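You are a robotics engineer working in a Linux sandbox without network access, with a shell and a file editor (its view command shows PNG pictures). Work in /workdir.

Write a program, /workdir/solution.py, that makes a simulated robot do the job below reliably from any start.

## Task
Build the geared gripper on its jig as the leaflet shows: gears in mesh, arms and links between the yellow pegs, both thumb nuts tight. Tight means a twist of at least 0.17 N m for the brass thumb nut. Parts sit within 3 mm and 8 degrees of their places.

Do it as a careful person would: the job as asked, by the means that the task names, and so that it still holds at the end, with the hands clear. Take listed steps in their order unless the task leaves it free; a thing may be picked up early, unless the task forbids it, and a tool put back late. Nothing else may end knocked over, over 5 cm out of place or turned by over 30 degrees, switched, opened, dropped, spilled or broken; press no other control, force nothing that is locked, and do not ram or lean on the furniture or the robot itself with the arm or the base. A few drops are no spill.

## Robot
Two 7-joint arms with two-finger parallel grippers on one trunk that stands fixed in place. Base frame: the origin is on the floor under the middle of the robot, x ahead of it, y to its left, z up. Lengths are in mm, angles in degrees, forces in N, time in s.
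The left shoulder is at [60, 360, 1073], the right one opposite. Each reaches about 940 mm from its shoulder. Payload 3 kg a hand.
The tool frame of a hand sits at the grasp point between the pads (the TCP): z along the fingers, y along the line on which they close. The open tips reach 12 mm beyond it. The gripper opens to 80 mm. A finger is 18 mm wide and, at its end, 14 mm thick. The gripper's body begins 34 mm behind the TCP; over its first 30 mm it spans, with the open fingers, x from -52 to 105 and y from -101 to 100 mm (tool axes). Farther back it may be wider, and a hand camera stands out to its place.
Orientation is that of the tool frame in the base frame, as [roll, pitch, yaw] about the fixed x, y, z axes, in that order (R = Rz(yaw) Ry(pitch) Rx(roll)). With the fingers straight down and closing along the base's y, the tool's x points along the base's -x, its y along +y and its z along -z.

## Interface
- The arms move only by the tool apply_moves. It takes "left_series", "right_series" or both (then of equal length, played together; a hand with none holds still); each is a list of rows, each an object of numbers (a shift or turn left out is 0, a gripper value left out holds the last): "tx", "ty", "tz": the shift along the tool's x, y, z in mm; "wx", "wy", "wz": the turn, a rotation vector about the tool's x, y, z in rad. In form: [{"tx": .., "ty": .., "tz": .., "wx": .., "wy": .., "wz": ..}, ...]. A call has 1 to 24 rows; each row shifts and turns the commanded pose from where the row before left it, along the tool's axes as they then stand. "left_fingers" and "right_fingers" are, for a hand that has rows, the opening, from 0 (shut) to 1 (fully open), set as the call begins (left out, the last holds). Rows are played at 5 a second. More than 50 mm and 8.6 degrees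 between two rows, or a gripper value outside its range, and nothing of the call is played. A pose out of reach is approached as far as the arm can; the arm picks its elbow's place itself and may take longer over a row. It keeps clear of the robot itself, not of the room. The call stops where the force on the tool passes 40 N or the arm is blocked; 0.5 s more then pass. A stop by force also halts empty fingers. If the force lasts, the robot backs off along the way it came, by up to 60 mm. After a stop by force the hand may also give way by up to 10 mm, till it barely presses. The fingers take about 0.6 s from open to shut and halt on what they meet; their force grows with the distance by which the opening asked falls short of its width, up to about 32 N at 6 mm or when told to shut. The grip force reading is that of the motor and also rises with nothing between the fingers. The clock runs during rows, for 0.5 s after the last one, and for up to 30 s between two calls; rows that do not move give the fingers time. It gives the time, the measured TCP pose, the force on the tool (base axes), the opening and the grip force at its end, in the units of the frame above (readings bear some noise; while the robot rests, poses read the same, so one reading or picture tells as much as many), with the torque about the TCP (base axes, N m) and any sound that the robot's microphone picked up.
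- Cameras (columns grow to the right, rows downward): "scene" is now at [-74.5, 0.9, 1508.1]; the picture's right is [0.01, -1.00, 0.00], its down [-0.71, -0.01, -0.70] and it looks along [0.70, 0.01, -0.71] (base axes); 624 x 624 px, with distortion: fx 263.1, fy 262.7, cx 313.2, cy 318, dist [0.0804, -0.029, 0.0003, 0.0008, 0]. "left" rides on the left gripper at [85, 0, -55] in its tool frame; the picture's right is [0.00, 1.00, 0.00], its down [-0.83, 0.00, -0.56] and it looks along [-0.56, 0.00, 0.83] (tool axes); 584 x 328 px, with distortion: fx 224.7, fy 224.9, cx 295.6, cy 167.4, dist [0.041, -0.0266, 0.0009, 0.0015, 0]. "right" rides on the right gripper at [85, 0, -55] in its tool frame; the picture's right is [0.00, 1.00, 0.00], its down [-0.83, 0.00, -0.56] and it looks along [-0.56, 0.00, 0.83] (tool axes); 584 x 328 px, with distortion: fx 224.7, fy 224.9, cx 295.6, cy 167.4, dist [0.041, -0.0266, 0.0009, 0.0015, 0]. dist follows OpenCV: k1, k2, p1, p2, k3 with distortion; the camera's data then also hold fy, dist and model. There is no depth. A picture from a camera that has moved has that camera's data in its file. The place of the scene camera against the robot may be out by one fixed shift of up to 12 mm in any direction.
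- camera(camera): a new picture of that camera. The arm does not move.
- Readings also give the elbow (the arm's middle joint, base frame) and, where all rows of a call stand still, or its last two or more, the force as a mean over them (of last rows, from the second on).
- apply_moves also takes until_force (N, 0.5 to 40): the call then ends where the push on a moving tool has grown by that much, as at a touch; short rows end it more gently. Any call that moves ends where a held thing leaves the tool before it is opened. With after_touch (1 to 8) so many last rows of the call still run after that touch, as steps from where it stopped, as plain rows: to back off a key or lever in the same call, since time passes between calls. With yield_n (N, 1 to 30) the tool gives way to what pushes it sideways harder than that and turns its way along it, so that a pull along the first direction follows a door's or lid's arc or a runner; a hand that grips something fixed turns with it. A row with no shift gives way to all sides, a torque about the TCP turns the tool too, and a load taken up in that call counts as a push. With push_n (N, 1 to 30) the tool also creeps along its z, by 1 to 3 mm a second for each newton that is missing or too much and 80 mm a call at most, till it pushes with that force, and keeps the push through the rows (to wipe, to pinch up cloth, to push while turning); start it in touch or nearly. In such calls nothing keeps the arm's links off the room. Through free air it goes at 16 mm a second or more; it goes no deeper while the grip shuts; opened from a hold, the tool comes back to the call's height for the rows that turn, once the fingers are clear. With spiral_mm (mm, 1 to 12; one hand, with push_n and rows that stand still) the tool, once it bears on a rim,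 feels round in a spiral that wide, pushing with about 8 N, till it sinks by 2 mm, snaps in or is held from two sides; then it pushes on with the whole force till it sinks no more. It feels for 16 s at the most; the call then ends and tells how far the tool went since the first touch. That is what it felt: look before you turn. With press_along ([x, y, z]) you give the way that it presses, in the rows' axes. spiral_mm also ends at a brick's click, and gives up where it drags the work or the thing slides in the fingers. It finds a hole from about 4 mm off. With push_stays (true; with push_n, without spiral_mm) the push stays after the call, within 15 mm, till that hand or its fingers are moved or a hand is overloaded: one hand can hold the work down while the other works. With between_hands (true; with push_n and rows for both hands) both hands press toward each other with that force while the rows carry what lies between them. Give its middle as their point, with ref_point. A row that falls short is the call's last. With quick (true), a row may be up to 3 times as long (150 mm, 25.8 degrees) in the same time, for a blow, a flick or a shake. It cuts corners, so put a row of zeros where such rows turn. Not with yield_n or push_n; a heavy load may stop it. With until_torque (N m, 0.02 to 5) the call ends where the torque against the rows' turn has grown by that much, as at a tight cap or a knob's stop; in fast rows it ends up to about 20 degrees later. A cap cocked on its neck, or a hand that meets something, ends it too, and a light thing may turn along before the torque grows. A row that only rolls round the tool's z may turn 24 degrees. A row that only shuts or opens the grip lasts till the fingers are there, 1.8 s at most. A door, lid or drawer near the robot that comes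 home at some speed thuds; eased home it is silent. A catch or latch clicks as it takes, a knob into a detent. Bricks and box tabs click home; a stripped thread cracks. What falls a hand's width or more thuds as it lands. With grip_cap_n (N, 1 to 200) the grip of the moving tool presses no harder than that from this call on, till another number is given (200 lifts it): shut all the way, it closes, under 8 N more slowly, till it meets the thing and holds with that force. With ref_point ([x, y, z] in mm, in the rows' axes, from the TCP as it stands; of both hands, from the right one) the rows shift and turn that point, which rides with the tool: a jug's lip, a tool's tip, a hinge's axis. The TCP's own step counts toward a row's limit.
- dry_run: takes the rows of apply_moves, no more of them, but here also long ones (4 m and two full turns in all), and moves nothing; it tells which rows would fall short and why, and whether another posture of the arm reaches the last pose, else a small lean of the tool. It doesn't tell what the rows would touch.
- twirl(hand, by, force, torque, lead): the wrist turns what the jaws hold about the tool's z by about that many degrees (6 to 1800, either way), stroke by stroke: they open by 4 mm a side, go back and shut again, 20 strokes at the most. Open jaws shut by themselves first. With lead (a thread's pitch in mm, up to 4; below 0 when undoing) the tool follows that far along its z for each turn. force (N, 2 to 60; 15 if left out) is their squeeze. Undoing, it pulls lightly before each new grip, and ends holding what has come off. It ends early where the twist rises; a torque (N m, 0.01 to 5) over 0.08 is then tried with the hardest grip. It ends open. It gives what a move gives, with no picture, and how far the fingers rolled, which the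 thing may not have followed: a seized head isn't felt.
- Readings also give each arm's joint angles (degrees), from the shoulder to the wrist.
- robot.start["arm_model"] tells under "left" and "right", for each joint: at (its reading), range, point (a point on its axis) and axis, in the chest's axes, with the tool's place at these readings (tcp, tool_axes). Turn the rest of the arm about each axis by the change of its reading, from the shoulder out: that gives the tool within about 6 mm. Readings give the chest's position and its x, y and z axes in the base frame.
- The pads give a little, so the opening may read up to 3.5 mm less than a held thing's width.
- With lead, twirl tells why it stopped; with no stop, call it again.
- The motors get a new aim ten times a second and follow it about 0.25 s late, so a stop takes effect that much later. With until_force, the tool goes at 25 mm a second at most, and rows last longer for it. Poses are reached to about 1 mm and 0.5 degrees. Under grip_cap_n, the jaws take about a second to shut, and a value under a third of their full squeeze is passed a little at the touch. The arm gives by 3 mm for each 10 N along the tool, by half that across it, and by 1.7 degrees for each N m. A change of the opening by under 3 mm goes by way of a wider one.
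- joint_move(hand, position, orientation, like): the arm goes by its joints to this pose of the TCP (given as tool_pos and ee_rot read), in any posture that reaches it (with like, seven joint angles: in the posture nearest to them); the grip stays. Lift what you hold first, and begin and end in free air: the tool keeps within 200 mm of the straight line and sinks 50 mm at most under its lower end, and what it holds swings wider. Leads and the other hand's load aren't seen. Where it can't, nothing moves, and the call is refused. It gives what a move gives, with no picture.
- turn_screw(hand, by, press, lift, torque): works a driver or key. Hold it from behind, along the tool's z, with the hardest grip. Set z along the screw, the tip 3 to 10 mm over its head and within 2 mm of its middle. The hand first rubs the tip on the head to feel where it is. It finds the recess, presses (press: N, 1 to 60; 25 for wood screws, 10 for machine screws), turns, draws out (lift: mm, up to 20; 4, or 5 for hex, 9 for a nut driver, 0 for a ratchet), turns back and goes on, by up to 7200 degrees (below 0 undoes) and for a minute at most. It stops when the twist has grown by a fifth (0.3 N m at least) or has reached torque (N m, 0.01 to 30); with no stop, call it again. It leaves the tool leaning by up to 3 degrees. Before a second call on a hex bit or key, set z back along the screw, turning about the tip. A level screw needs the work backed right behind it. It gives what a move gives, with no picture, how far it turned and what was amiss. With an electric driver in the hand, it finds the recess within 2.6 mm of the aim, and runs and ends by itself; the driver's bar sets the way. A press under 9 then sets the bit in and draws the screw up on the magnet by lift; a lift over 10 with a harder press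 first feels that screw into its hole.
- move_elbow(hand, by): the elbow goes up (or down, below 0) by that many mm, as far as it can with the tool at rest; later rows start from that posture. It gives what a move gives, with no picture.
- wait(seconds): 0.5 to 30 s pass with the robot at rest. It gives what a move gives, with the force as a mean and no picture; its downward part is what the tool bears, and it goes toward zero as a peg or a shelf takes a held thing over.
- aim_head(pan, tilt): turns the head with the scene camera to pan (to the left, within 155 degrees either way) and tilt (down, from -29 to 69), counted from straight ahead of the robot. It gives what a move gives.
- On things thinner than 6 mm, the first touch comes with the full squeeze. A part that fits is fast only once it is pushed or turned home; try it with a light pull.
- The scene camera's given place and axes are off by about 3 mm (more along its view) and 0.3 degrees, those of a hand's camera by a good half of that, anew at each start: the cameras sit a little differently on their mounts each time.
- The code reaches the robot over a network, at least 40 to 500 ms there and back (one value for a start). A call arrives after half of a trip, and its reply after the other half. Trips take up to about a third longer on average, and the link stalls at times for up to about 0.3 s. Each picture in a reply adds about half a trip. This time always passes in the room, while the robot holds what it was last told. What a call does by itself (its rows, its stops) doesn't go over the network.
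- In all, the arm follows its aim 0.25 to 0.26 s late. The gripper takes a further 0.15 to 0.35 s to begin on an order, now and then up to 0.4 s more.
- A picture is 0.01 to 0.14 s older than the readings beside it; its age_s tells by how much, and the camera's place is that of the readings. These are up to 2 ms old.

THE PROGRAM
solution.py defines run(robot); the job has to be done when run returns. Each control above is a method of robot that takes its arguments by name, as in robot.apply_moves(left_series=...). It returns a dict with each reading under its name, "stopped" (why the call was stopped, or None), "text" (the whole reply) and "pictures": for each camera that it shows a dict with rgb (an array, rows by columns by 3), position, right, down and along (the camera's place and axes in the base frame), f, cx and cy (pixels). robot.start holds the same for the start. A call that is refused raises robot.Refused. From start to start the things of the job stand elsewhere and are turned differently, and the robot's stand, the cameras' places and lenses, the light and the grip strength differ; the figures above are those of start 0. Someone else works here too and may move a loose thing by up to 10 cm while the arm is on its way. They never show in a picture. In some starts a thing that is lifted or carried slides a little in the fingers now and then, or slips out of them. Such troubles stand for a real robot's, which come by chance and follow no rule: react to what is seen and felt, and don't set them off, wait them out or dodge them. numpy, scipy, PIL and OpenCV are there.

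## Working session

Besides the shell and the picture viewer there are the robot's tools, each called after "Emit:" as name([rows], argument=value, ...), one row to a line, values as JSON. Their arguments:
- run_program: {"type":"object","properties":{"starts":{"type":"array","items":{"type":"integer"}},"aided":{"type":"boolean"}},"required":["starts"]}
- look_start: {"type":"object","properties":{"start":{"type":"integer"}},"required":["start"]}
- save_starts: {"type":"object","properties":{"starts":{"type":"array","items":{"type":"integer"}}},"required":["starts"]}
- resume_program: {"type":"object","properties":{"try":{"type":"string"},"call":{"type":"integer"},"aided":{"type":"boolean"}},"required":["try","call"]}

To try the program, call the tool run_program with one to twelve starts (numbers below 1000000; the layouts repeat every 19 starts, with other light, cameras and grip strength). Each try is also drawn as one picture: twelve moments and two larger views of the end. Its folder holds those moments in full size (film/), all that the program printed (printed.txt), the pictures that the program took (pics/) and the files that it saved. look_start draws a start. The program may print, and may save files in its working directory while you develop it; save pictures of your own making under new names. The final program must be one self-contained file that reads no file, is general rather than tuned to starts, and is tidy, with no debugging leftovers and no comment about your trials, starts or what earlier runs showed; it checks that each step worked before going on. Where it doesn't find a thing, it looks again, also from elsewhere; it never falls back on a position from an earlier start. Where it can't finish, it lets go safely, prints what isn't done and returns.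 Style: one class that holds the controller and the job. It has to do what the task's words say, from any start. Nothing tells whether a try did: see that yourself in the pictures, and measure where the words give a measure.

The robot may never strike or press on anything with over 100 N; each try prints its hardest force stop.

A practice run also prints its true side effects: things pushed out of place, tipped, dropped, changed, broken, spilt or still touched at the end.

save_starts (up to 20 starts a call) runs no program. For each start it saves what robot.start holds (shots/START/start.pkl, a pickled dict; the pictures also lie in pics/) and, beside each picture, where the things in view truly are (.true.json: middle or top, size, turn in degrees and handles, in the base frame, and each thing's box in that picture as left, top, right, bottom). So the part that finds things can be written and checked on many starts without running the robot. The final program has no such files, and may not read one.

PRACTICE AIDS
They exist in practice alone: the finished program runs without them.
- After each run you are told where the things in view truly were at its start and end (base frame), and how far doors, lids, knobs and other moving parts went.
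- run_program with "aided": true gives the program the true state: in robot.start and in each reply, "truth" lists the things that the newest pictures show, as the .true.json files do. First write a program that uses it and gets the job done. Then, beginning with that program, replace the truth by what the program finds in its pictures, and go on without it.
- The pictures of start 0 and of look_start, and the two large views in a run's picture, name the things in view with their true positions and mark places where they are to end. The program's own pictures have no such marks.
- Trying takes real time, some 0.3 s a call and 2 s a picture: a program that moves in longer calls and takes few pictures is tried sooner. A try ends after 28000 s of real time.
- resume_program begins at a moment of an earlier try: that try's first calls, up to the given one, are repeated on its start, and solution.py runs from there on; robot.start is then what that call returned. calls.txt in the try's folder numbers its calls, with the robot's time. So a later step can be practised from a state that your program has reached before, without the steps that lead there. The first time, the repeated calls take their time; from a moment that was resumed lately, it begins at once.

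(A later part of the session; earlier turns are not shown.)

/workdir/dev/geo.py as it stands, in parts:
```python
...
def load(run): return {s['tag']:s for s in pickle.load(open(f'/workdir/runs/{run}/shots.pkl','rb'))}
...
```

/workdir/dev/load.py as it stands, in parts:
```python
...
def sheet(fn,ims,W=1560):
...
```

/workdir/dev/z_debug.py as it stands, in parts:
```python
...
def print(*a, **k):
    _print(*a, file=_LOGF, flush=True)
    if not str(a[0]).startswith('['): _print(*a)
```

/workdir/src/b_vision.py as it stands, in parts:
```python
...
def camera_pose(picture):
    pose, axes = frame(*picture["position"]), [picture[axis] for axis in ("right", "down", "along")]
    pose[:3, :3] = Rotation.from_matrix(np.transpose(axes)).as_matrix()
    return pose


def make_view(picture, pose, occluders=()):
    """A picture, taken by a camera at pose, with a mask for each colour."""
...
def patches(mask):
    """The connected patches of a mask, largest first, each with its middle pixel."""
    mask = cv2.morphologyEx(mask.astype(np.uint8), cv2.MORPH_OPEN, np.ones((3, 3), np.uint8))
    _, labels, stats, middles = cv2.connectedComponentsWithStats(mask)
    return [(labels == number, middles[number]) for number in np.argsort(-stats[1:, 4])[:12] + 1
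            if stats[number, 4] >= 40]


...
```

Emit:
run_program(starts=[63,64,65,66,67,68,69,70,71,76])

```text
start 63: the program ran to its end; ended at 916 s after 548 calls; force stops 0; side effects: none; picture: runs/032_start63/film.png
truly, at the start (base frame, mm): gear arm middle [573.0, 119.0, 750.0], turned -12.0 degrees; straight link middle [599.0, -137.0, 750.0], turned 0.0 degrees; left jaw middle [715.0, -129.0, 751.0], turned -96.0 degrees; gear arm middle [560.0, 229.0, 750.0], turned 83.0 degrees; straight link middle [619.0, -232.0, 750.0], turned 14.0 degrees; right jaw middle [719.0, -235.0, 751.0], turned 57.0 degrees; drive pinion middle [553.0, -199.0, 753.0], turned 29.0 degrees; cover plate middle [713.0, 141.0, 744.0], turned -78.0 degrees; brass thumb nut middle [695.0, 234.0, 747.0], turned 90.0 degrees; brass thumb nut middle [765.0, 245.0, 747.0], turned 152.0 degrees; blue plug middle [692.0, 369.0, 746.0], turned -90.0 degrees; blue lead middle [603.0, 395.0, 743.0]; gripper jig middle [667.0, -10.0, 762.0], turned -90.0 degrees; blue plug middle [692.0, 421.0, 746.0], turned -90.0 degrees; gripper leaflet middle [838.0, -10.0, 889.0], turned -90.0 degrees; ink pad middle [600.0, -450.0, 808.0], turned -90.0 degrees
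truly, at the end (base frame, mm): gear arm middle [641.0, 19.0, 768.0], turned 38.0 degrees; straight link middle [682.0, 13.0, 768.0], turned 38.0 degrees; left jaw middle [703.0, 24.0, 777.0], turned -91.0 degrees; gear arm middle [641.0, -38.0, 768.0], turned -37.0 degrees; straight link middle [681.0, -32.0, 768.0], turned -37.0 degrees; right jaw middle [703.0, -42.0, 777.0], turned -89.0 degrees; drive pinion middle [596.0, -30.0, 771.0], turned 46.0 degrees; cover plate middle [629.0, -10.0, 770.0], turned -90.0 degrees; brass thumb nut middle [651.0, -10.0, 782.0], turned 134.0 degrees; brass thumb nut middle [597.0, 4.0, 782.0], turned 103.0 degrees; ink pad middle [600.0, -450.0, 808.0], turned -90.0 degrees; test card middle [580.0, -620.0, 800.0], turned -85.0 degrees; red lead middle [604.0, 525.0, 743.0]; blue lead middle [603.0, 395.0, 743.0]; red plug middle [690.0, 499.0, 746.0], turned -90.0 degrees; blue plug middle [692.0, 421.0, 746.0], turned -90.0 degrees
front nut: tight with 0.23 N m after 6.2 turns
rear nut: tight with 0.25 N m after 6.2 turns
the gripper is built

start 64: the program ran to its end; ended at 944 s after 527 calls; force stops 0; side effects: none; picture: runs/032_start64/film.png
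truly, at the start (base frame, mm): gear arm middle [616.0, 137.0, 750.0], turned 10.0 degrees; straight link middle [662.0, -134.0, 750.0], turned 5.0 degrees; left jaw middle [644.0, -273.0, 751.0], turned 113.0 degrees; gear arm middle [648.0, 270.0, 750.0], turned 23.0 degrees; straight link middle [631.0, -190.0, 750.0], turned -162.0 degrees; right jaw middle [769.0, -159.0, 751.0], turned 53.0 degrees; drive pinion middle [583.0, -35.0, 753.0], turned 118.0 degrees; cover plate middle [767.0, 121.0, 744.0], turned -76.0 degrees; brass thumb nut middle [757.0, 226.0, 747.0], turned 169.0 degrees; brass thumb nut middle [833.0, 234.0, 747.0], turned 175.0 degrees; ink pad middle [650.0, -450.0, 808.0], turned -90.0 degrees; rubber stamp middle [810.0, -440.0, 839.0], turned -90.0 degrees; gripper jig middle [717.0, -10.0, 762.0], turned -90.0 degrees; blue lead middle [653.0, 395.0, 743.0]; test card middle [630.0, -620.0, 800.0], turned -85.0 degrees; gripper leaflet middle [888.0, -10.0, 889.0], turned -90.0 degrees
truly, at the end (base frame, mm): gear arm middle [692.0, 20.0, 768.0], turned 37.0 degrees; straight link middle [732.0, -32.0, 768.0], turned -37.0 degrees; left jaw middle [754.0, 25.0, 777.0], turned -89.0 degrees; gear arm middle [692.0, -38.0, 768.0], turned -38.0 degrees; straight link middle [732.0, 14.0, 768.0], turned 38.0 degrees; right jaw middle [754.0, -43.0, 777.0], turned -89.0 degrees; drive pinion middle [647.0, -29.0, 771.0], turned 135.0 degrees; cover plate middle [680.0, -9.0, 770.0], turned -90.0 degrees; brass thumb nut middle [701.0, -9.0, 782.0], turned -153.0 degrees; brass thumb nut middle [648.0, 5.0, 782.0], turned -147.0 degrees; ink pad middle [650.0, -450.0, 808.0], turned -90.0 degrees; test card middle [630.0, -620.0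, 800.0], turned -85.0 degrees; red lead middle [654.0, 525.0, 743.0]; blue lead middle [653.0, 395.0, 743.0]; red plug middle [740.0, 499.0, 746.0], turned -90.0 degrees; blue plug middle [742.0, 421.0, 746.0], turned -90.0 degrees
front nut: tight with 0.28 N m after 6.1 turns
rear nut: tight with 0.31 N m after 6.2 turns
the gripper is built

start 65: the program ran to its end; ended at 1089 s after 563 calls; force stops 0; side effects: none; picture: runs/032_start65/film.png
truly, at the start (base frame, mm): gear arm middle [587.0, 96.0, 750.0], turned -2.0 degrees; straight link middle [619.0, -122.0, 750.0], turned 12.0 degrees; left jaw middle [716.0, -179.0, 751.0], turned 75.0 degrees; gear arm middle [608.0, 215.0, 750.0], turned 15.0 degrees; straight link middle [565.0, -204.0, 750.0], turned -27.0 degrees; right jaw middle [662.0, -263.0, 751.0], turned -72.0 degrees; drive pinion middle [541.0, -102.0, 753.0], turned 100.0 degrees; cover plate middle [715.0, 122.0, 744.0], turned -73.0 degrees; brass thumb nut middle [704.0, 215.0, 747.0], turned 16.0 degrees; brass thumb nut middle [764.0, 255.0, 747.0], turned -179.0 degrees; ink pad middle [600.0, -450.0, 808.0], turned -90.0 degrees; blue lead middle [603.0, 395.0, 743.0]; blue plug middle [692.0, 369.0, 746.0], turned -90.0 degrees; rubber stamp middle [760.0, -440.0, 839.0], turned -90.0 degrees; gripper jig middle [667.0, -10.0, 762.0], turned -90.0 degrees; blue plug middle [692.0, 421.0, 746.0], turned -90.0 degrees
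truly, at the end (base frame, mm): gear arm middle [642.0, 20.0, 768.0], turned 37.0 degrees; straight link middle [682.0, 14.0, 768.0], turned 37.0 degrees; left jaw middle [705.0, 25.0, 777.0], turned -90.0 degrees; gear arm middle [641.0, -37.0, 768.0], turned -37.0 degrees; straight link middle [681.0, -32.0, 768.0], turned -37.0 degrees; right jaw middle [703.0, -42.0, 777.0], turned -90.0 degrees; drive pinion middle [597.0, -29.0, 771.0], turned 138.0 degrees; cover plate middle [629.0, -9.0, 770.0], turned -90.0 degrees; brass thumb nut middle [651.0, -9.0, 782.0], turned 66.0 degrees; brass thumb nut middle [597.0, 5.0, 782.0], turned -81.0 degrees; ink pad middle [600.0, -450.0, 808.0], turned -90.0 degrees; test card middle [580.0, -620.0, 800.0], turned -85.0 degrees; red lead middle [604.0, 525.0, 743.0]; blue lead middle [603.0, 395.0, 743.0]; red plug middle [690.0, 499.0, 746.0], turned -90.0 degrees; blue plug middle [692.0, 421.0, 746.0], turned -90.0 degrees
there is no room to mount the left jaw as it is held
front nut: tight with 0.28 N m after 6.1 turns
rear nut: tight with 0.22 N m after 6.2 turns
the gripper is built

start 66: the program ran to its end; ended at 1089 s after 569 calls; force stops 0; side effects: none; picture: runs/032_start66/film.png
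truly, at the start (base frame, mm): gear arm middle [565.0, 184.0, 750.0], turned -4.0 degrees; straight link middle [721.0, -49.0, 750.0], turned 3.0 degrees; left jaw middle [706.0, -157.0, 751.0], turned 160.0 degrees; gear arm middle [601.0, 294.0, 750.0], turned -25.0 degrees; straight link middle [636.0, -70.0, 750.0], turned -17.0 degrees; right jaw middle [557.0, -196.0, 751.0], turned -39.0 degrees; drive pinion middle [800.0, -221.0, 753.0], turned -157.0 degrees; cover plate middle [710.0, 157.0, 744.0], turned -84.0 degrees; brass thumb nut middle [707.0, 272.0, 747.0], turned 100.0 degrees; brass thumb nut middle [749.0, 322.0, 747.0], turned -158.0 degrees; ink pad middle [600.0, -400.0, 808.0], turned -90.0 degrees; blue lead middle [603.0, 445.0, 743.0]; blue plug middle [692.0, 419.0, 746.0], turned -90.0 degrees; gripper jig middle [667.0, 40.0, 762.0], turned -90.0 degrees; rubber stamp middle [760.0, -390.0, 839.0], turned -90.0 degrees; blue plug middle [692.0, 471.0, 746.0], turned -90.0 degrees
truly, at the end (base frame, mm): gear arm middle [643.0, 70.0, 768.0], turned 37.0 degrees; straight link middle [683.0, 18.0, 768.0], turned -37.0 degrees; left jaw middle [705.0, 74.0, 777.0], turned -91.0 degrees; gear arm middle [642.0, 13.0, 768.0], turned -37.0 degrees; straight link middle [683.0, 63.0, 768.0], turned 37.0 degrees; right jaw middle [705.0, 7.0, 777.0], turned -91.0 degrees; drive pinion middle [598.0, 21.0, 771.0], turned -45.0 degrees; cover plate middle [631.0, 41.0, 770.0], turned -91.0 degrees; brass thumb nut middle [652.0, 41.0, 782.0], turned 149.0 degrees; brass thumb nut middle [599.0, 55.0, 782.0], turned -47.0 degrees; ink pad middle [600.0, -400.0, 808.0], turned -90.0 degrees; test card middle [580.0, -570.0, 800.0],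 turned -85.0 degrees; blue lead middle [603.0, 445.0, 743.0]; red lead middle [604.0, 575.0, 743.0]; blue plug middle [692.0, 471.0, 746.0], turned -90.0 degrees; blue plug middle [692.0, 419.0, 746.0], turned -90.0 degrees
front nut: tight with 0.27 N m after 6.1 turns
rear nut: tight with 0.24 N m after 6.2 turns
the gripper is built

start 67: the program ran to its end; ended at 959 s after 489 calls; force stops 0; side effects: none; picture: runs/032_start67/film.png
truly, at the start (base frame, mm): gear arm middle [644.0, 81.0, 750.0], turned -27.0 degrees; straight link middle [697.0, -180.0, 750.0], turned 0.0 degrees; left jaw middle [584.0, -96.0, 751.0], turned -169.0 degrees; gear arm middle [638.0, 195.0, 750.0], turned -10.0 degrees; straight link middle [626.0, -230.0, 750.0], turned 174.0 degrees; right jaw middle [737.0, -283.0, 751.0], turned -130.0 degrees; drive pinion middle [646.0, -307.0, 753.0], turned -59.0 degrees; cover plate middle [768.0, 63.0, 744.0], turned -81.0 degrees; brass thumb nut middle [752.0, 159.0, 747.0], turned -178.0 degrees; brass thumb nut middle [714.0, 230.0, 747.0], turned 147.0 degrees; ink pad middle [650.0, -500.0, 808.0], turned -90.0 degrees; blue plug middle [742.0, 319.0, 746.0], turned -90.0 degrees; gripper jig middle [717.0, -60.0, 762.0], turned -90.0 degrees; blue lead middle [653.0, 345.0, 743.0]; gripper leaflet middle [888.0, -60.0, 889.0], turned -90.0 degrees; blue plug middle [742.0, 371.0, 746.0], turned -90.0 degrees
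truly, at the end (base frame, mm): gear arm middle [693.0, -30.0, 768.0], turned 38.0 degrees; straight link middle [733.0, -82.0, 768.0], turned -37.0 degrees; left jaw middle [754.0, -25.0, 777.0], turned -91.0 degrees; gear arm middle [692.0, -88.0, 768.0], turned -37.0 degrees; straight link middle [733.0, -37.0, 768.0], turned 39.0 degrees; right jaw middle [754.0, -92.0, 777.0], turned -89.0 degrees; drive pinion middle [648.0, -79.0, 771.0], turned 47.0 degrees; cover plate middle [681.0, -59.0, 770.0], turned -90.0 degrees; brass thumb nut middle [648.0, -45.0, 782.0], turned -120.0 degrees; brass thumb nut middle [702.0, -59.0, 782.0], turned -157.0 degrees; ink pad middle [650.0, -500.0, 808.0], turned -90.0 degrees; red lead middle [654.0, 475.0, 743.0]; test card middle [630.0, -670.0, 800.0], turned -85.0 degrees; blue lead middle [653.0, 345.0, 743.0]; red plug middle [740.0, 449.0, 746.0], turned -90.0 degrees; red plug middle [740.0, 501.0, 746.0], turned -90.0 degrees
front nut: tight with 0.29 N m after 6.1 turns
rear nut: tight with 0.29 N m after 6.1 turns
the gripper is built

start 68: the program ran to its end; ended at 1124 s after 539 calls; force stops 0; side effects: none; picture: runs/032_start68/film.png
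truly, at the start (base frame, mm): gear arm middle [649.0, 134.0, 750.0], turned 4.0 degrees; straight link middle [644.0, -122.0, 750.0], turned -49.0 degrees; left jaw middle [750.0, -151.0, 751.0], turned -61.0 degrees; gear arm middle [648.0, 225.0, 750.0], turned 21.0 degrees; straight link middle [649.0, -229.0, 750.0], turned 170.0 degrees; right jaw middle [747.0, -257.0, 751.0], turned -16.0 degrees; drive pinion middle [582.0, -50.0, 753.0], turned 52.0 degrees; cover plate middle [762.0, 105.0, 744.0], turned -92.0 degrees; brass thumb nut middle [774.0, 183.0, 747.0], turned -174.0 degrees; brass thumb nut middle [738.0, 285.0, 747.0], turned 167.0 degrees; blue lead middle [653.0, 395.0, 743.0]; blue plug middle [742.0, 369.0, 746.0], turned -90.0 degrees; blue plug middle [742.0, 421.0, 746.0], turned -90.0 degrees; ink pad middle [650.0, -450.0, 808.0], turned -90.0 degrees; red plug middle [740.0, 499.0, 746.0], turned -90.0 degrees; gripper jig middle [717.0, -10.0, 762.0], turned -90.0 degrees
truly, at the end (base frame, mm): gear arm middle [692.0, -40.0, 768.0], turned -38.0 degrees; straight link middle [732.0, 12.0, 768.0], turned 39.0 degrees; left jaw middle [754.0, 25.0, 777.0], turned -89.0 degrees; gear arm middle [692.0, 18.0, 768.0], turned 39.0 degrees; straight link middle [732.0, -34.0, 768.0], turned -38.0 degrees; right jaw middle [753.0, -45.0, 777.0], turned -89.0 degrees; drive pinion middle [648.0, -31.0, 771.0], turned 93.0 degrees; cover plate middle [679.0, -10.0, 770.0], turned -90.0 degrees; brass thumb nut middle [648.0, 3.0, 782.0], turned -121.0 degrees; brass thumb nut middle [702.0, -11.0, 782.0], turned -148.0 degrees; ink pad middle [650.0, -450.0, 808.0], turned -90.0 degrees; test card middle [630.0, -620.0, 800.0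], turned -85.0 degrees; red lead middle [654.0, 525.0, 743.0]; blue lead middle [653.0, 395.0, 743.0]; red plug middle [740.0, 499.0, 746.0], turned -90.0 degrees; red plug middle [740.0, 551.0, 746.0], turned -90.0 degrees
the right link does not go down
front nut: tight with 0.28 N m after 6.1 turns
rear nut: tight with 0.28 N m after 6.1 turns
the gripper is built

start 69: the program ran to its end; ended at 870 s after 517 calls; force stops 0; side effects: none; picture: runs/032_start69/film.png
truly, at the start (base frame, mm): gear arm middle [589.0, 130.0, 750.0], turned -9.0 degrees; straight link middle [589.0, -125.0, 750.0], turned 127.0 degrees; left jaw middle [663.0, -156.0, 751.0], turned 174.0 degrees; gear arm middle [590.0, 201.0, 750.0], turned 1.0 degrees; straight link middle [560.0, -201.0, 750.0], turned 6.0 degrees; right jaw middle [727.0, -250.0, 751.0], turned -179.0 degrees; drive pinion middle [811.0, -266.0, 753.0], turned 59.0 degrees; cover plate middle [706.0, 130.0, 744.0], turned -95.0 degrees; brass thumb nut middle [694.0, 205.0, 747.0], turned 147.0 degrees; brass thumb nut middle [620.0, 270.0, 747.0], turned -145.0 degrees; ink pad middle [600.0, -450.0, 808.0], turned -90.0 degrees; rubber stamp middle [760.0, -440.0, 839.0], turned -90.0 degrees; gripper leaflet middle [838.0, -10.0, 889.0], turned -90.0 degrees; blue lead middle [603.0, 395.0, 743.0]; gripper jig middle [667.0, -10.0, 762.0], turned -90.0 degrees; blue plug middle [692.0, 369.0, 746.0], turned -90.0 degrees
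truly, at the end (base frame, mm): gear arm middle [643.0, 19.0, 768.0], turned 38.0 degrees; straight link middle [683.0, -33.0, 768.0], turned -38.0 degrees; left jaw middle [704.0, 24.0, 777.0], turned -90.0 degrees; gear arm middle [643.0, -38.0, 768.0], turned -37.0 degrees; straight link middle [683.0, 13.0, 768.0], turned 37.0 degrees; right jaw middle [705.0, -44.0, 777.0], turned -90.0 degrees; drive pinion middle [598.0, -30.0, 771.0], turned -180.0 degrees; cover plate middle [631.0, -10.0, 770.0], turned -90.0 degrees; brass thumb nut middle [599.0, 4.0, 782.0], turned -155.0 degrees; brass thumb nut middle [653.0, -10.0, 782.0], turned -84.0 degrees; ink pad middle [600.0, -450.0, 808.0], turned -90.0 degrees; test card middle [580.0, -620.0, 800.0], turned -85.0 degrees; red lead middle [604.0, 525.0, 743.0]; blue lead middle [603.0, 395.0, 743.0]; red plug middle [690.0, 499.0, 746.0], turned -90.0 degrees; blue plug middle [692.0, 421.0, 746.0], turned -90.0 degrees
front nut: tight with 0.26 N m after 6.1 turns
rear nut: tight with 0.30 N m after 6.1 turns
the gripper is built

start 70: the program ran to its end; ended at 881 s after 552 calls; force stops 0; side effects: none; picture: runs/032_start70/film.png
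truly, at the start (base frame, mm): gear arm middle [653.0, 62.0, 750.0], turned 11.0 degrees; straight link middle [626.0, -159.0, 750.0], turned -7.0 degrees; left jaw middle [751.0, -219.0, 751.0], turned -89.0 degrees; gear arm middle [636.0, 203.0, 750.0], turned 65.0 degrees; straight link middle [621.0, -237.0, 750.0], turned 174.0 degrees; right jaw middle [701.0, -319.0, 751.0], turned -6.0 degrees; drive pinion middle [767.0, -316.0, 753.0], turned -173.0 degrees; cover plate middle [750.0, 78.0, 744.0], turned 10.0 degrees; brass thumb nut middle [727.0, 162.0, 747.0], turned -168.0 degrees; brass thumb nut middle [812.0, 191.0, 747.0], turned 149.0 degrees; blue plug middle [742.0, 319.0, 746.0], turned -90.0 degrees; blue lead middle [653.0, 345.0, 743.0]; blue plug middle [742.0, 371.0, 746.0], turned -90.0 degrees; ink pad middle [650.0, -500.0, 808.0], turned -90.0 degrees; red plug middle [740.0, 449.0, 746.0], turned -90.0 degrees; gripper jig middle [717.0, -60.0, 762.0], turned -90.0 degrees
truly, at the end (base frame, mm): gear arm middle [692.0, -30.0, 768.0], turned 37.0 degrees; left jaw middle [755.0, -25.0, 777.0], turned -90.0 degrees; gear arm middle [692.0, -88.0, 768.0], turned -36.0 degrees; straight link middle [733.0, -82.0, 768.0], turned -37.0 degrees; right jaw middle [755.0, -93.0, 777.0], turned -91.0 degrees; drive pinion middle [647.0, -79.0, 771.0], turned -136.0 degrees; cover plate middle [679.0, -59.0, 770.0], turned -90.0 degrees; brass thumb nut middle [702.0, -59.0, 782.0], turned -106.0 degrees; brass thumb nut middle [648.0, -45.0, 782.0], turned -110.0 degrees; ink pad middle [650.0, -500.0, 808.0], turned -90.0 degrees; red lead middle [654.0, 475.0, 743.0]; test card middle [630.0, -670.0, 800.0], turned -85.0 degrees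; blue lead middle [653.0, 345.0, 743.0]; red plug middle [740.0, 449.0, 746.0], turned -90.0 degrees; red plug middle [740.0, 501.0, 746.0], turned -90.0 degrees; blue plug middle [742.0, 371.0, 746.0], turned -90.0 degrees
front nut: tight with 0.19 N m after 6.3 turns
rear nut: tight with 0.21 N m after 6.2 turns
the gripper is built

start 71: the program ran to its end; ended at 103 s after 79 calls; force stops 0; side effects: none; picture: runs/032_start71/film.png
truly, at the start (base frame, mm): gear arm middle [668.0, 67.0, 750.0], turned 38.0 degrees; straight link middle [623.0, -191.0, 750.0], turned -1.0 degrees; left jaw middle [720.0, -225.0, 751.0], turned -93.0 degrees; gear arm middle [595.0, 157.0, 750.0], turned -5.0 degrees; straight link middle [591.0, -225.0, 750.0], turned -4.0 degrees; right jaw middle [710.0, -314.0, 751.0], turned -150.0 degrees; drive pinion middle [557.0, -294.0, 753.0], turned 13.0 degrees; cover plate middle [634.0, 248.0, 744.0], turned 72.0 degrees; brass thumb nut middle [752.0, 53.0, 747.0], turned -169.0 degrees; brass thumb nut middle [723.0, 208.0, 747.0], turned 148.0 degrees; ink pad middle [600.0, -500.0, 808.0], turned -90.0 degrees; rubber stamp middle [760.0, -490.0, 839.0], turned -90.0 degrees; gripper jig middle [667.0, -60.0, 762.0], turned -90.0 degrees; gripper leaflet middle [838.0, -60.0, 889.0], turned -90.0 degrees; blue lead middle [603.0, 345.0, 743.0]; blue plug middle [692.0, 319.0, 746.0], turned -90.0 degrees
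truly, at the end (base frame, mm): gear arm middle [668.0, 67.0, 750.0], turned 38.0 degrees; straight link middle [623.0, -191.0, 750.0], turned -1.0 degrees; left jaw middle [720.0, -225.0, 751.0], turned -93.0 degrees; gear arm middle [595.0, 157.0, 750.0], turned -5.0 degrees; straight link middle [591.0, -225.0, 750.0], turned -4.0 degrees; right jaw middle [710.0, -314.0, 751.0], turned -150.0 degrees; drive pinion middle [557.0, -294.0, 753.0], turned 13.0 degrees; cover plate middle [634.0, 248.0, 744.0], turned 72.0 degrees; brass thumb nut middle [752.0, 53.0, 747.0], turned -169.0 degrees; brass thumb nut middle [723.0, 208.0, 747.0], turned 148.0 degrees; ink pad middle [600.0, -500.0, 808.0], turned -90.0 degrees; red lead middle [604.0, 475.0, 743.0]; test card middle [580.0, -670.0, 800.0], turned -85.0 degrees; blue lead middle [603.0, 345.0, 743.0]; red plug middle [690.0, 449.0, 746.0], turned -90.0 degrees; red plug middle [690.0, 501.0, 746.0], turned -90.0 degrees
the jig is not where it was
the views of the jig do not agree
the views of the jig do not agree
not done: left gear arm, right gear arm, pinion, left link, right link, left jaw, right jaw, cover, front nut, rear nut

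start 76: the program ran to its end; ended at 788 s after 460 calls; force stops 0; side effects: none; picture: runs/032_start76/film.png
truly, at the start (base frame, mm): gear arm middle [641.0, 85.0, 750.0], turned 166.0 degrees; straight link middle [609.0, -183.0, 750.0], turned -20.0 degrees; left jaw middle [750.0, -207.0, 751.0], turned -81.0 degrees; gear arm middle [631.0, 200.0, 750.0], turned -16.0 degrees; straight link middle [609.0, -245.0, 750.0], turned -12.0 degrees; right jaw middle [711.0, -296.0, 751.0], turned 105.0 degrees; drive pinion middle [617.0, -294.0, 753.0], turned 19.0 degrees; cover plate middle [772.0, 65.0, 744.0], turned -88.0 degrees; brass thumb nut middle [752.0, 197.0, 747.0], turned -175.0 degrees; brass thumb nut middle [789.0, 147.0, 747.0], turned 169.0 degrees; ink pad middle [650.0, -500.0, 808.0], turned -90.0 degrees; blue lead middle [653.0, 345.0, 743.0]; gripper jig middle [717.0, -60.0, 762.0], turned -90.0 degrees; rubber stamp middle [810.0, -490.0, 839.0], turned -90.0 degrees; blue plug middle [742.0, 319.0, 746.0], turned -90.0 degrees; blue plug middle [742.0, 371.0, 746.0], turned -90.0 degrees
truly, at the end (base frame, mm): gear arm middle [692.0, -31.0, 768.0], turned 38.0 degrees; straight link middle [733.0, -37.0, 768.0], turned 37.0 degrees; left jaw middle [754.0, -26.0, 777.0], turned -90.0 degrees; gear arm middle [692.0, -89.0, 768.0], turned -37.0 degrees; straight link middle [733.0, -83.0, 768.0], turned -38.0 degrees; right jaw middle [755.0, -94.0, 777.0], turned -90.0 degrees; drive pinion middle [648.0, -81.0, 771.0], turned 137.0 degrees; cover plate middle [680.0, -61.0, 770.0], turned -90.0 degrees; brass thumb nut middle [702.0, -60.0, 782.0], turned -148.0 degrees; brass thumb nut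 middle [648.0, -46.0, 782.0], turned -145.0 degrees; ink pad middle [650.0, -500.0, 808.0], turned -90.0 degrees; red lead middle [654.0, 475.0, 743.0]; test card middle [630.0, -670.0, 800.0], turned -85.0 degrees; blue lead middle [653.0, 345.0, 743.0]; red plug middle [740.0, 449.0, 746.0], turned -90.0 degrees; red plug middle [740.0, 501.0, 746.0], turned -90.0 degrees
front nut: tight with 0.29 N m after 6.1 turns
rear nut: tight with 0.26 N m after 6.1 turns
the gripper is built
```

```bash
cd /workdir; ls runs/032_start71/pics | tr '\n' ' '; echo; cat runs/032_start71/calls.txt | awk '{printf "%s:%s ",$1,$4}'; echo; f=$(ls runs/032_start71/pics/*.json | tail -1); cat $f; cd dev; cat > c1.py <<'E'
from load import *
F=sorted([f for f in glob.glob('/workdir/runs/032_start71/pics/*.png') if 'scene' not in f],key=lambda f:int(f.split('/')[-1].split('_')[0]))
ims=[]
for f in F:
    im=cv2.resize(cv2.imread(f)[::-1,::-1,::-1].copy(),None,fx=.66,fy=.66); cv2.putText(im,f.split('/')[-1],(3,14),0,.5,(255,255,0),1); ims.append(im)
sheet('/tmp/c1.png',ims)
E
python c1.py
```

```text
000_left.json 000_left.png 000_right.json 000_right.png 000_scene.json 000_scene.png 003_left.json 003_left.png 006_left.json 006_left.png 008_left.json 008_left.png 014_left.json 014_left.png 017_left.json 017_left.png 019_left.json 019_left.png 022_left.json 022_left.png 024_left.json 024_left.png 026_left.json 026_left.png 029_left.json 029_left.png 031_left.json 031_left.png 033_left.json 033_left.png 037_left.json 037_left.png 046_right.json 046_right.png 048_right.json 048_right.png 051_right.json 051_right.png 055_right.json 055_right.png 060_right.json 060_right.png 062_right.json 062_right.png 065_right.json 065_right.png 067_right.json 067_right.png 070_right.json 070_right.png 074_right.json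 074_right.png 079_right.json 079_right.png 082_right.json 082_right.png 084_right.json 084_right.png 087_right.json 087_right.png 089_right.json 089_right.png 
1:apply_moves 2:move_elbow 3:camera 4:apply_moves 5:camera 6:apply_moves 7:camera 8:apply_moves 9:apply_moves 10:apply_moves 11:apply_moves 12:camera 13:apply_moves 14:camera 15:apply_moves 16:camera 17:apply_moves 18:camera 19:apply_moves 20:camera 21:apply_moves 22:camera 23:apply_moves 24:camera 25:apply_moves 26:camera 27:apply_moves 28:camera 29:apply_moves 30:apply_moves 31:camera 32:apply_moves 33:apply_moves 34:move_elbow 35:apply_moves 36:apply_moves 37:apply_moves 38:camera 39:apply_moves 40:camera 41:apply_moves 42:camera 43:apply_moves 44:apply_moves 45:apply_moves 46:camera 47:apply_moves 48:apply_moves 49:apply_moves 50:camera 51:apply_moves 52:camera 53:apply_moves 54:camera 55:apply_moves 56:camera 57:apply_moves 58:camera 59:apply_moves 60:apply_moves 61:apply_moves 62:camera 63:apply_moves 64:apply_moves 65:apply_moves 66:camera 67:apply_moves 68:camera 69:apply_moves 70:camera 71:apply_moves 72:camera 73:apply_moves 74:camera 75:apply_moves 76:apply_moves 77:apply_moves 78:apply_moves 79:move_elbow 
{"position": [492.8, -170.2, 962.8], "right": [0.0035, 1.0, 0.0029], "down": [0.8259, -0.0044, 0.5638], "along": [0.5638, 0.0005, -0.8259], "f": 224.7, "cx": 295.6, "cy": 167.4, "fy": 224.9, "dist": [0.041, -0.0266, 0.0009, 0.0015, 0], "model": "radial", "age_s": 0.03}
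```

View /tmp/c1.png

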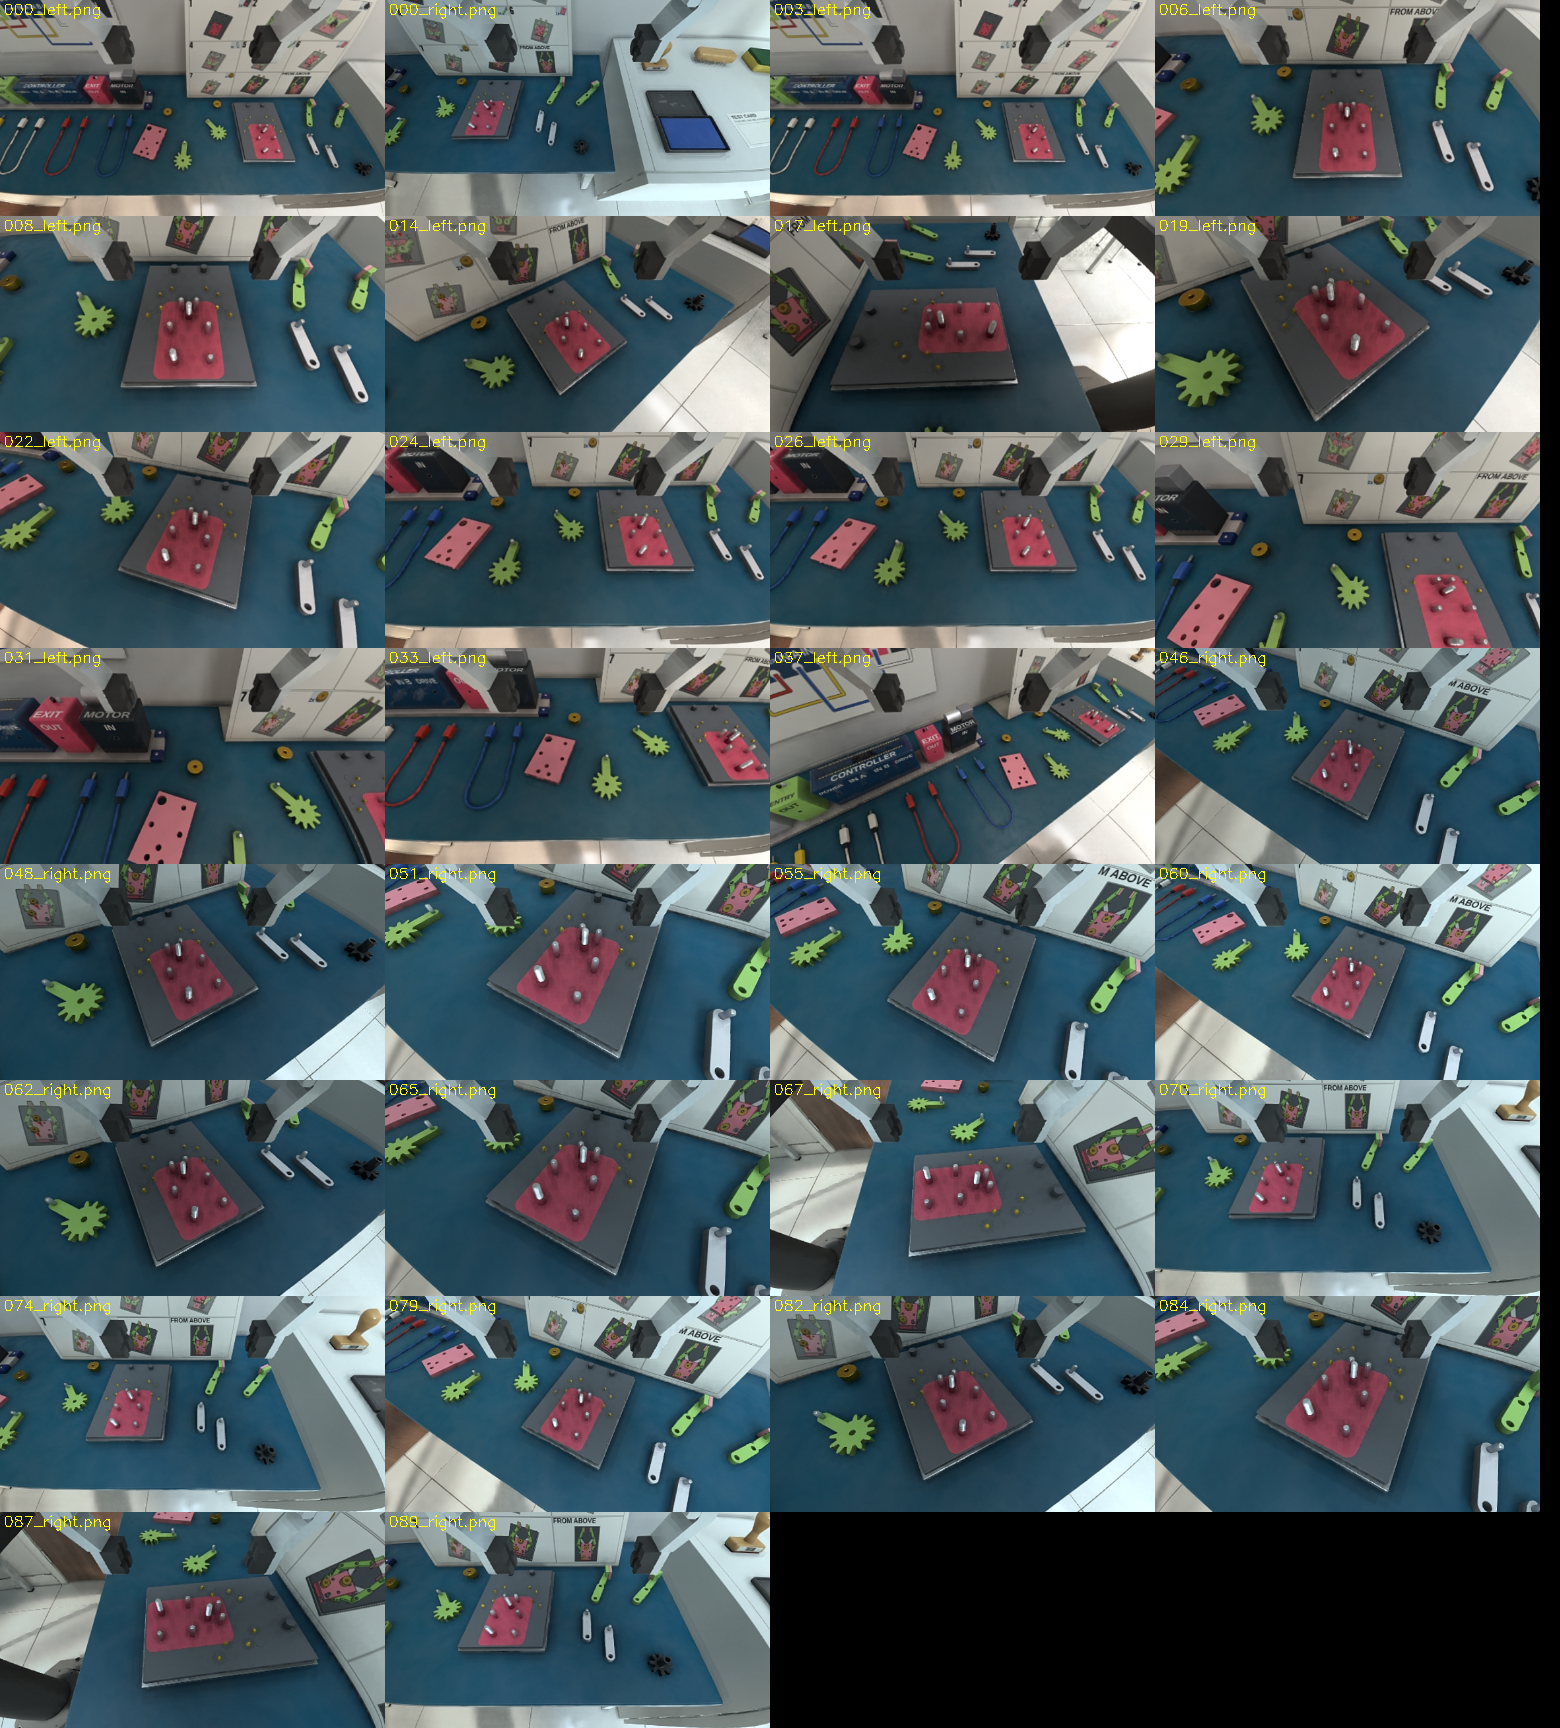

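```bash
cd /workdir/dev; cat >> load.py <<'E'

import json
def pics(run,hand='[lr]*'):
    run=sorted(glob.glob(f'/workdir/runs/{run}'))[0] if '/' not in run else run
    return sorted(glob.glob(f'{run}/pics/*_{hand}.png'),key=lambda f:int(f.split('/')[-1].split('_')[0]))
def fpic(f):
    p=json.load(open(f[:-3]+'json')); p['rgb']=cv2.imread(f)[...,::-1]; return p
E
cat > c2.py <<'E'
from load import *
for f in pics('032_start71'):
    p=fpic(f); v=make_view(p,camera_pose(p)); L=np.log(cv2.GaussianBlur(v.rgb,(0,0),.8)+1); h=np.stack([L[...,0]-L[...,1],L[...,2]-L[...,1]],-1)
    m=v.masks; big=patches(m['red']|m['pink'])[0][0]
    print(f.split('/')[-1],'plate',np.median(h[big],0),'red share %.2f'%m['red'][big].mean(),'table',np.median(h[m['table']|m['blue']],0),'neutral',np.median(h[m['neutral']],0),'green',np.median(h[m['green']],0))
E
python c2.py; ls /workdir/shots | tr '\n' ' '; ls /workdir/shots/0 /workdir/shots/0/*; for d in /workdir/runs/*; do n=$(ls $d/pics 2>/dev/null | wc -l); [ $n -gt 0 ] && echo -n "$(basename $d):$n "; done
```

```text
000_left.png plate [0.83 0.19] red share 0.72 table [-0.61  0.17] neutral [ 0.02 -0.04] green [-0.21 -0.55]
000_right.png plate [0.78 0.28] red share 0.74 table [-0.77  0.25] neutral [-0.1   0.01] green [-0.33 -0.54]
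003_left.png plate [0.83 0.19] red share 0.72 table [-0.61  0.17] neutral [ 0.02 -0.04] green [-0.21 -0.55]
006_left.png plate [0.85 0.17] red share 0.84 table [-0.6   0.18] neutral [ 0.   -0.04] green [-0.22 -0.62]
008_left.png plate [0.84 0.16] red share 0.86 table [-0.57  0.17] neutral [-0.01 -0.03] green [-0.22 -0.59]
014_left.png plate [0.87 0.18] red share 0.82 table [-0.6   0.17] neutral [ 0.01 -0.04] green [-0.22 -0.58]
017_left.png plate [0.81 0.16] red share 0.83 table [-0.58  0.18] neutral [ 0.   -0.03] green [-0.23 -0.56]
019_left.png plate [0.85 0.16] red share 0.88 table [-0.54  0.17] neutral [-0.   -0.03] green [-0.23 -0.64]
022_left.png plate [0.84 0.16] red share 0.86 table [-0.58  0.17] neutral [-0.   -0.03] green [-0.22 -0.61]
024_left.png plate [0.87 0.2 ] red share 0.82 table [-0.6   0.17] neutral [ 0.01 -0.04] green [-0.22 -0.59]
026_left.png plate [0.87 0.2 ] red share 0.82 table [-0.6   0.17] neutral [ 0.01 -0.04] green [-0.22 -0.59]
029_left.png plate [0.81 0.18] red share 0.85 table [-0.6   0.17] neutral [ 0.01 -0.04] green [-0.21 -0.57]
031_left.png plate [0.51 0.06] red share 0.01 table [-0.63  0.17] neutral [ 0.01 -0.04] green [-0.19 -0.55]
033_left.png plate [0.86 0.2 ] red share 0.78 table [-0.6   0.16] neutral [ 0.01 -0.04] green [-0.19 -0.59]
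037_left.png plate [0.83 0.2 ] red share 0.63 table [-0.56  0.16] neutral [ 0.01 -0.04] green [-0.24 -0.6 ]
046_right.png plate [0.76 0.24] red share 0.80 table [-0.76  0.24] neutral [-0.1  0. ] green [-0.33 -0.54]
048_right.png plate [0.75 0.24] red share 0.83 table [-0.73  0.24] neutral [-0.12  0.02] green [-0.33 -0.58]
051_right.png plate [0.73 0.23] red share 0.83 table [-0.7   0.23] neutral [-0.13  0.05] green [-0.33 -0.53]
055_right.png plate [0.74 0.24] red share 0.82 table [-0.71  0.23] neutral [-0.12  0.03] green [-0.32 -0.54]
060_right.png plate [0.73 0.23] red share 0.77 table [-0.72  0.24] neutral [-0.1  0. ] green [-0.32 -0.52]
062_right.png plate [0.76 0.24] red share 0.84 table [-0.74  0.24] neutral [-0.12  0.02] green [-0.33 -0.58]
065_right.png plate [0.75 0.24] red share 0.86 table [-0.73  0.24] neutral [-0.13  0.05] green [-0.33 -0.54]
067_right.png plate [0.73 0.24] red share 0.77 table [-0.68  0.23] neutral [-0.1 -0. ] green [-0.31 -0.53]
070_right.png plate [0.76 0.26] red share 0.79 table [-0.74  0.24] neutral [-0.1   0.01] green [-0.32 -0.5 ]
074_right.png plate [0.76 0.26] red share 0.77 table [-0.74  0.24] neutral [-0.1   0.01] green [-0.32 -0.53]
079_right.png plate [0.74 0.24] red share 0.77 table [-0.72  0.24] neutral [-0.1  0. ] green [-0.32 -0.52]
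082_right.png plate [0.75 0.24] red share 0.84 table [-0.72  0.23] neutral [-0.12  0.02] green [-0.33 -0.58]
084_right.png plate [0.74 0.24] red share 0.85 table [-0.71  0.23] neutral [-0.13  0.05] green [-0.33 -0.54]
087_right.png plate [0.75 0.24] red share 0.81 table [-0.71  0.23] neutral [-0.1 -0. ] green [-0.31 -0.54]
089_right.png plate [0.77 0.27] red share 0.80 table [-0.75  0.24] neutral [-0.11  0.01] green [-0.32 -0.5 ]
0 1 10 11 12 13 14 15 16 17 18 2 3 4 5 6 7 8 9 /workdir/shots/0/start.pkl

/workdir/shots/0:
pics
start.pkl

/workdir/shots/0/pics:
000_left.json
000_left.png
000_left.true.json
000_right.json
000_right.png
000_right.true.json
000_scene.json
000_scene.png
000_scene.true.json
002_start4:1 032_start63:176 032_start64:174 032_start65:180 032_start66:190 032_start67:160 032_start68:176 032_start69:178 032_start70:178 032_start71:62 032_start76:164 
```

Emit:
save_starts(starts=[1000,1001,1002,1003,1004,1005,1006,1007,1008,1009,1010,1011,1012,1013,1014,1015,1016,1017,1018,1019])

```text
shots/1000: start.pkl, pics/000_scene.true.json, pics/000_right.true.json, pics/000_left.true.json
shots/1001: start.pkl, pics/000_scene.true.json, pics/000_right.true.json, pics/000_left.true.json
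shots/1002: start.pkl, pics/000_scene.true.json, pics/000_right.true.json, pics/000_left.true.json
shots/1003: start.pkl, pics/000_scene.true.json, pics/000_right.true.json, pics/000_left.true.json
shots/1004: start.pkl, pics/000_scene.true.json, pics/000_right.true.json, pics/000_left.true.json
shots/1005: start.pkl, pics/000_scene.true.json, pics/000_right.true.json, pics/000_left.true.json
shots/1006: start.pkl, pics/000_scene.true.json, pics/000_right.true.json, pics/000_left.true.json
shots/1007: start.pkl, pics/000_scene.true.json, pics/000_right.true.json, pics/000_left.true.json
shots/1008: start.pkl, pics/000_scene.true.json, pics/000_right.true.json, pics/000_left.true.json
shots/1009: start.pkl, pics/000_scene.true.json, pics/000_right.true.json, pics/000_left.true.json
shots/1010: start.pkl, pics/000_scene.true.json, pics/000_right.true.json, pics/000_left.true.json
shots/1011: start.pkl, pics/000_scene.true.json, pics/000_right.true.json, pics/000_left.true.json
shots/1012: start.pkl, pics/000_scene.true.json, pics/000_right.true.json, pics/000_left.true.json
shots/1013: start.pkl, pics/000_scene.true.json, pics/000_right.true.json, pics/000_left.true.json
shots/1014: start.pkl, pics/000_scene.true.json, pics/000_right.true.json, pics/000_left.true.json
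shots/1015: start.pkl, pics/000_scene.true.json, pics/000_right.true.json, pics/000_left.true.json
shots/1016: start.pkl, pics/000_scene.true.json, pics/000_right.true.json, pics/000_left.true.json
shots/1017: start.pkl, pics/000_scene.true.json, pics/000_right.true.json, pics/000_left.true.json
shots/1018: start.pkl, pics/000_scene.true.json, pics/000_right.true.json, pics/000_left.true.json
shots/1019: start.pkl, pics/000_scene.true.json, pics/000_right.true.json, pics/000_left.true.json
```

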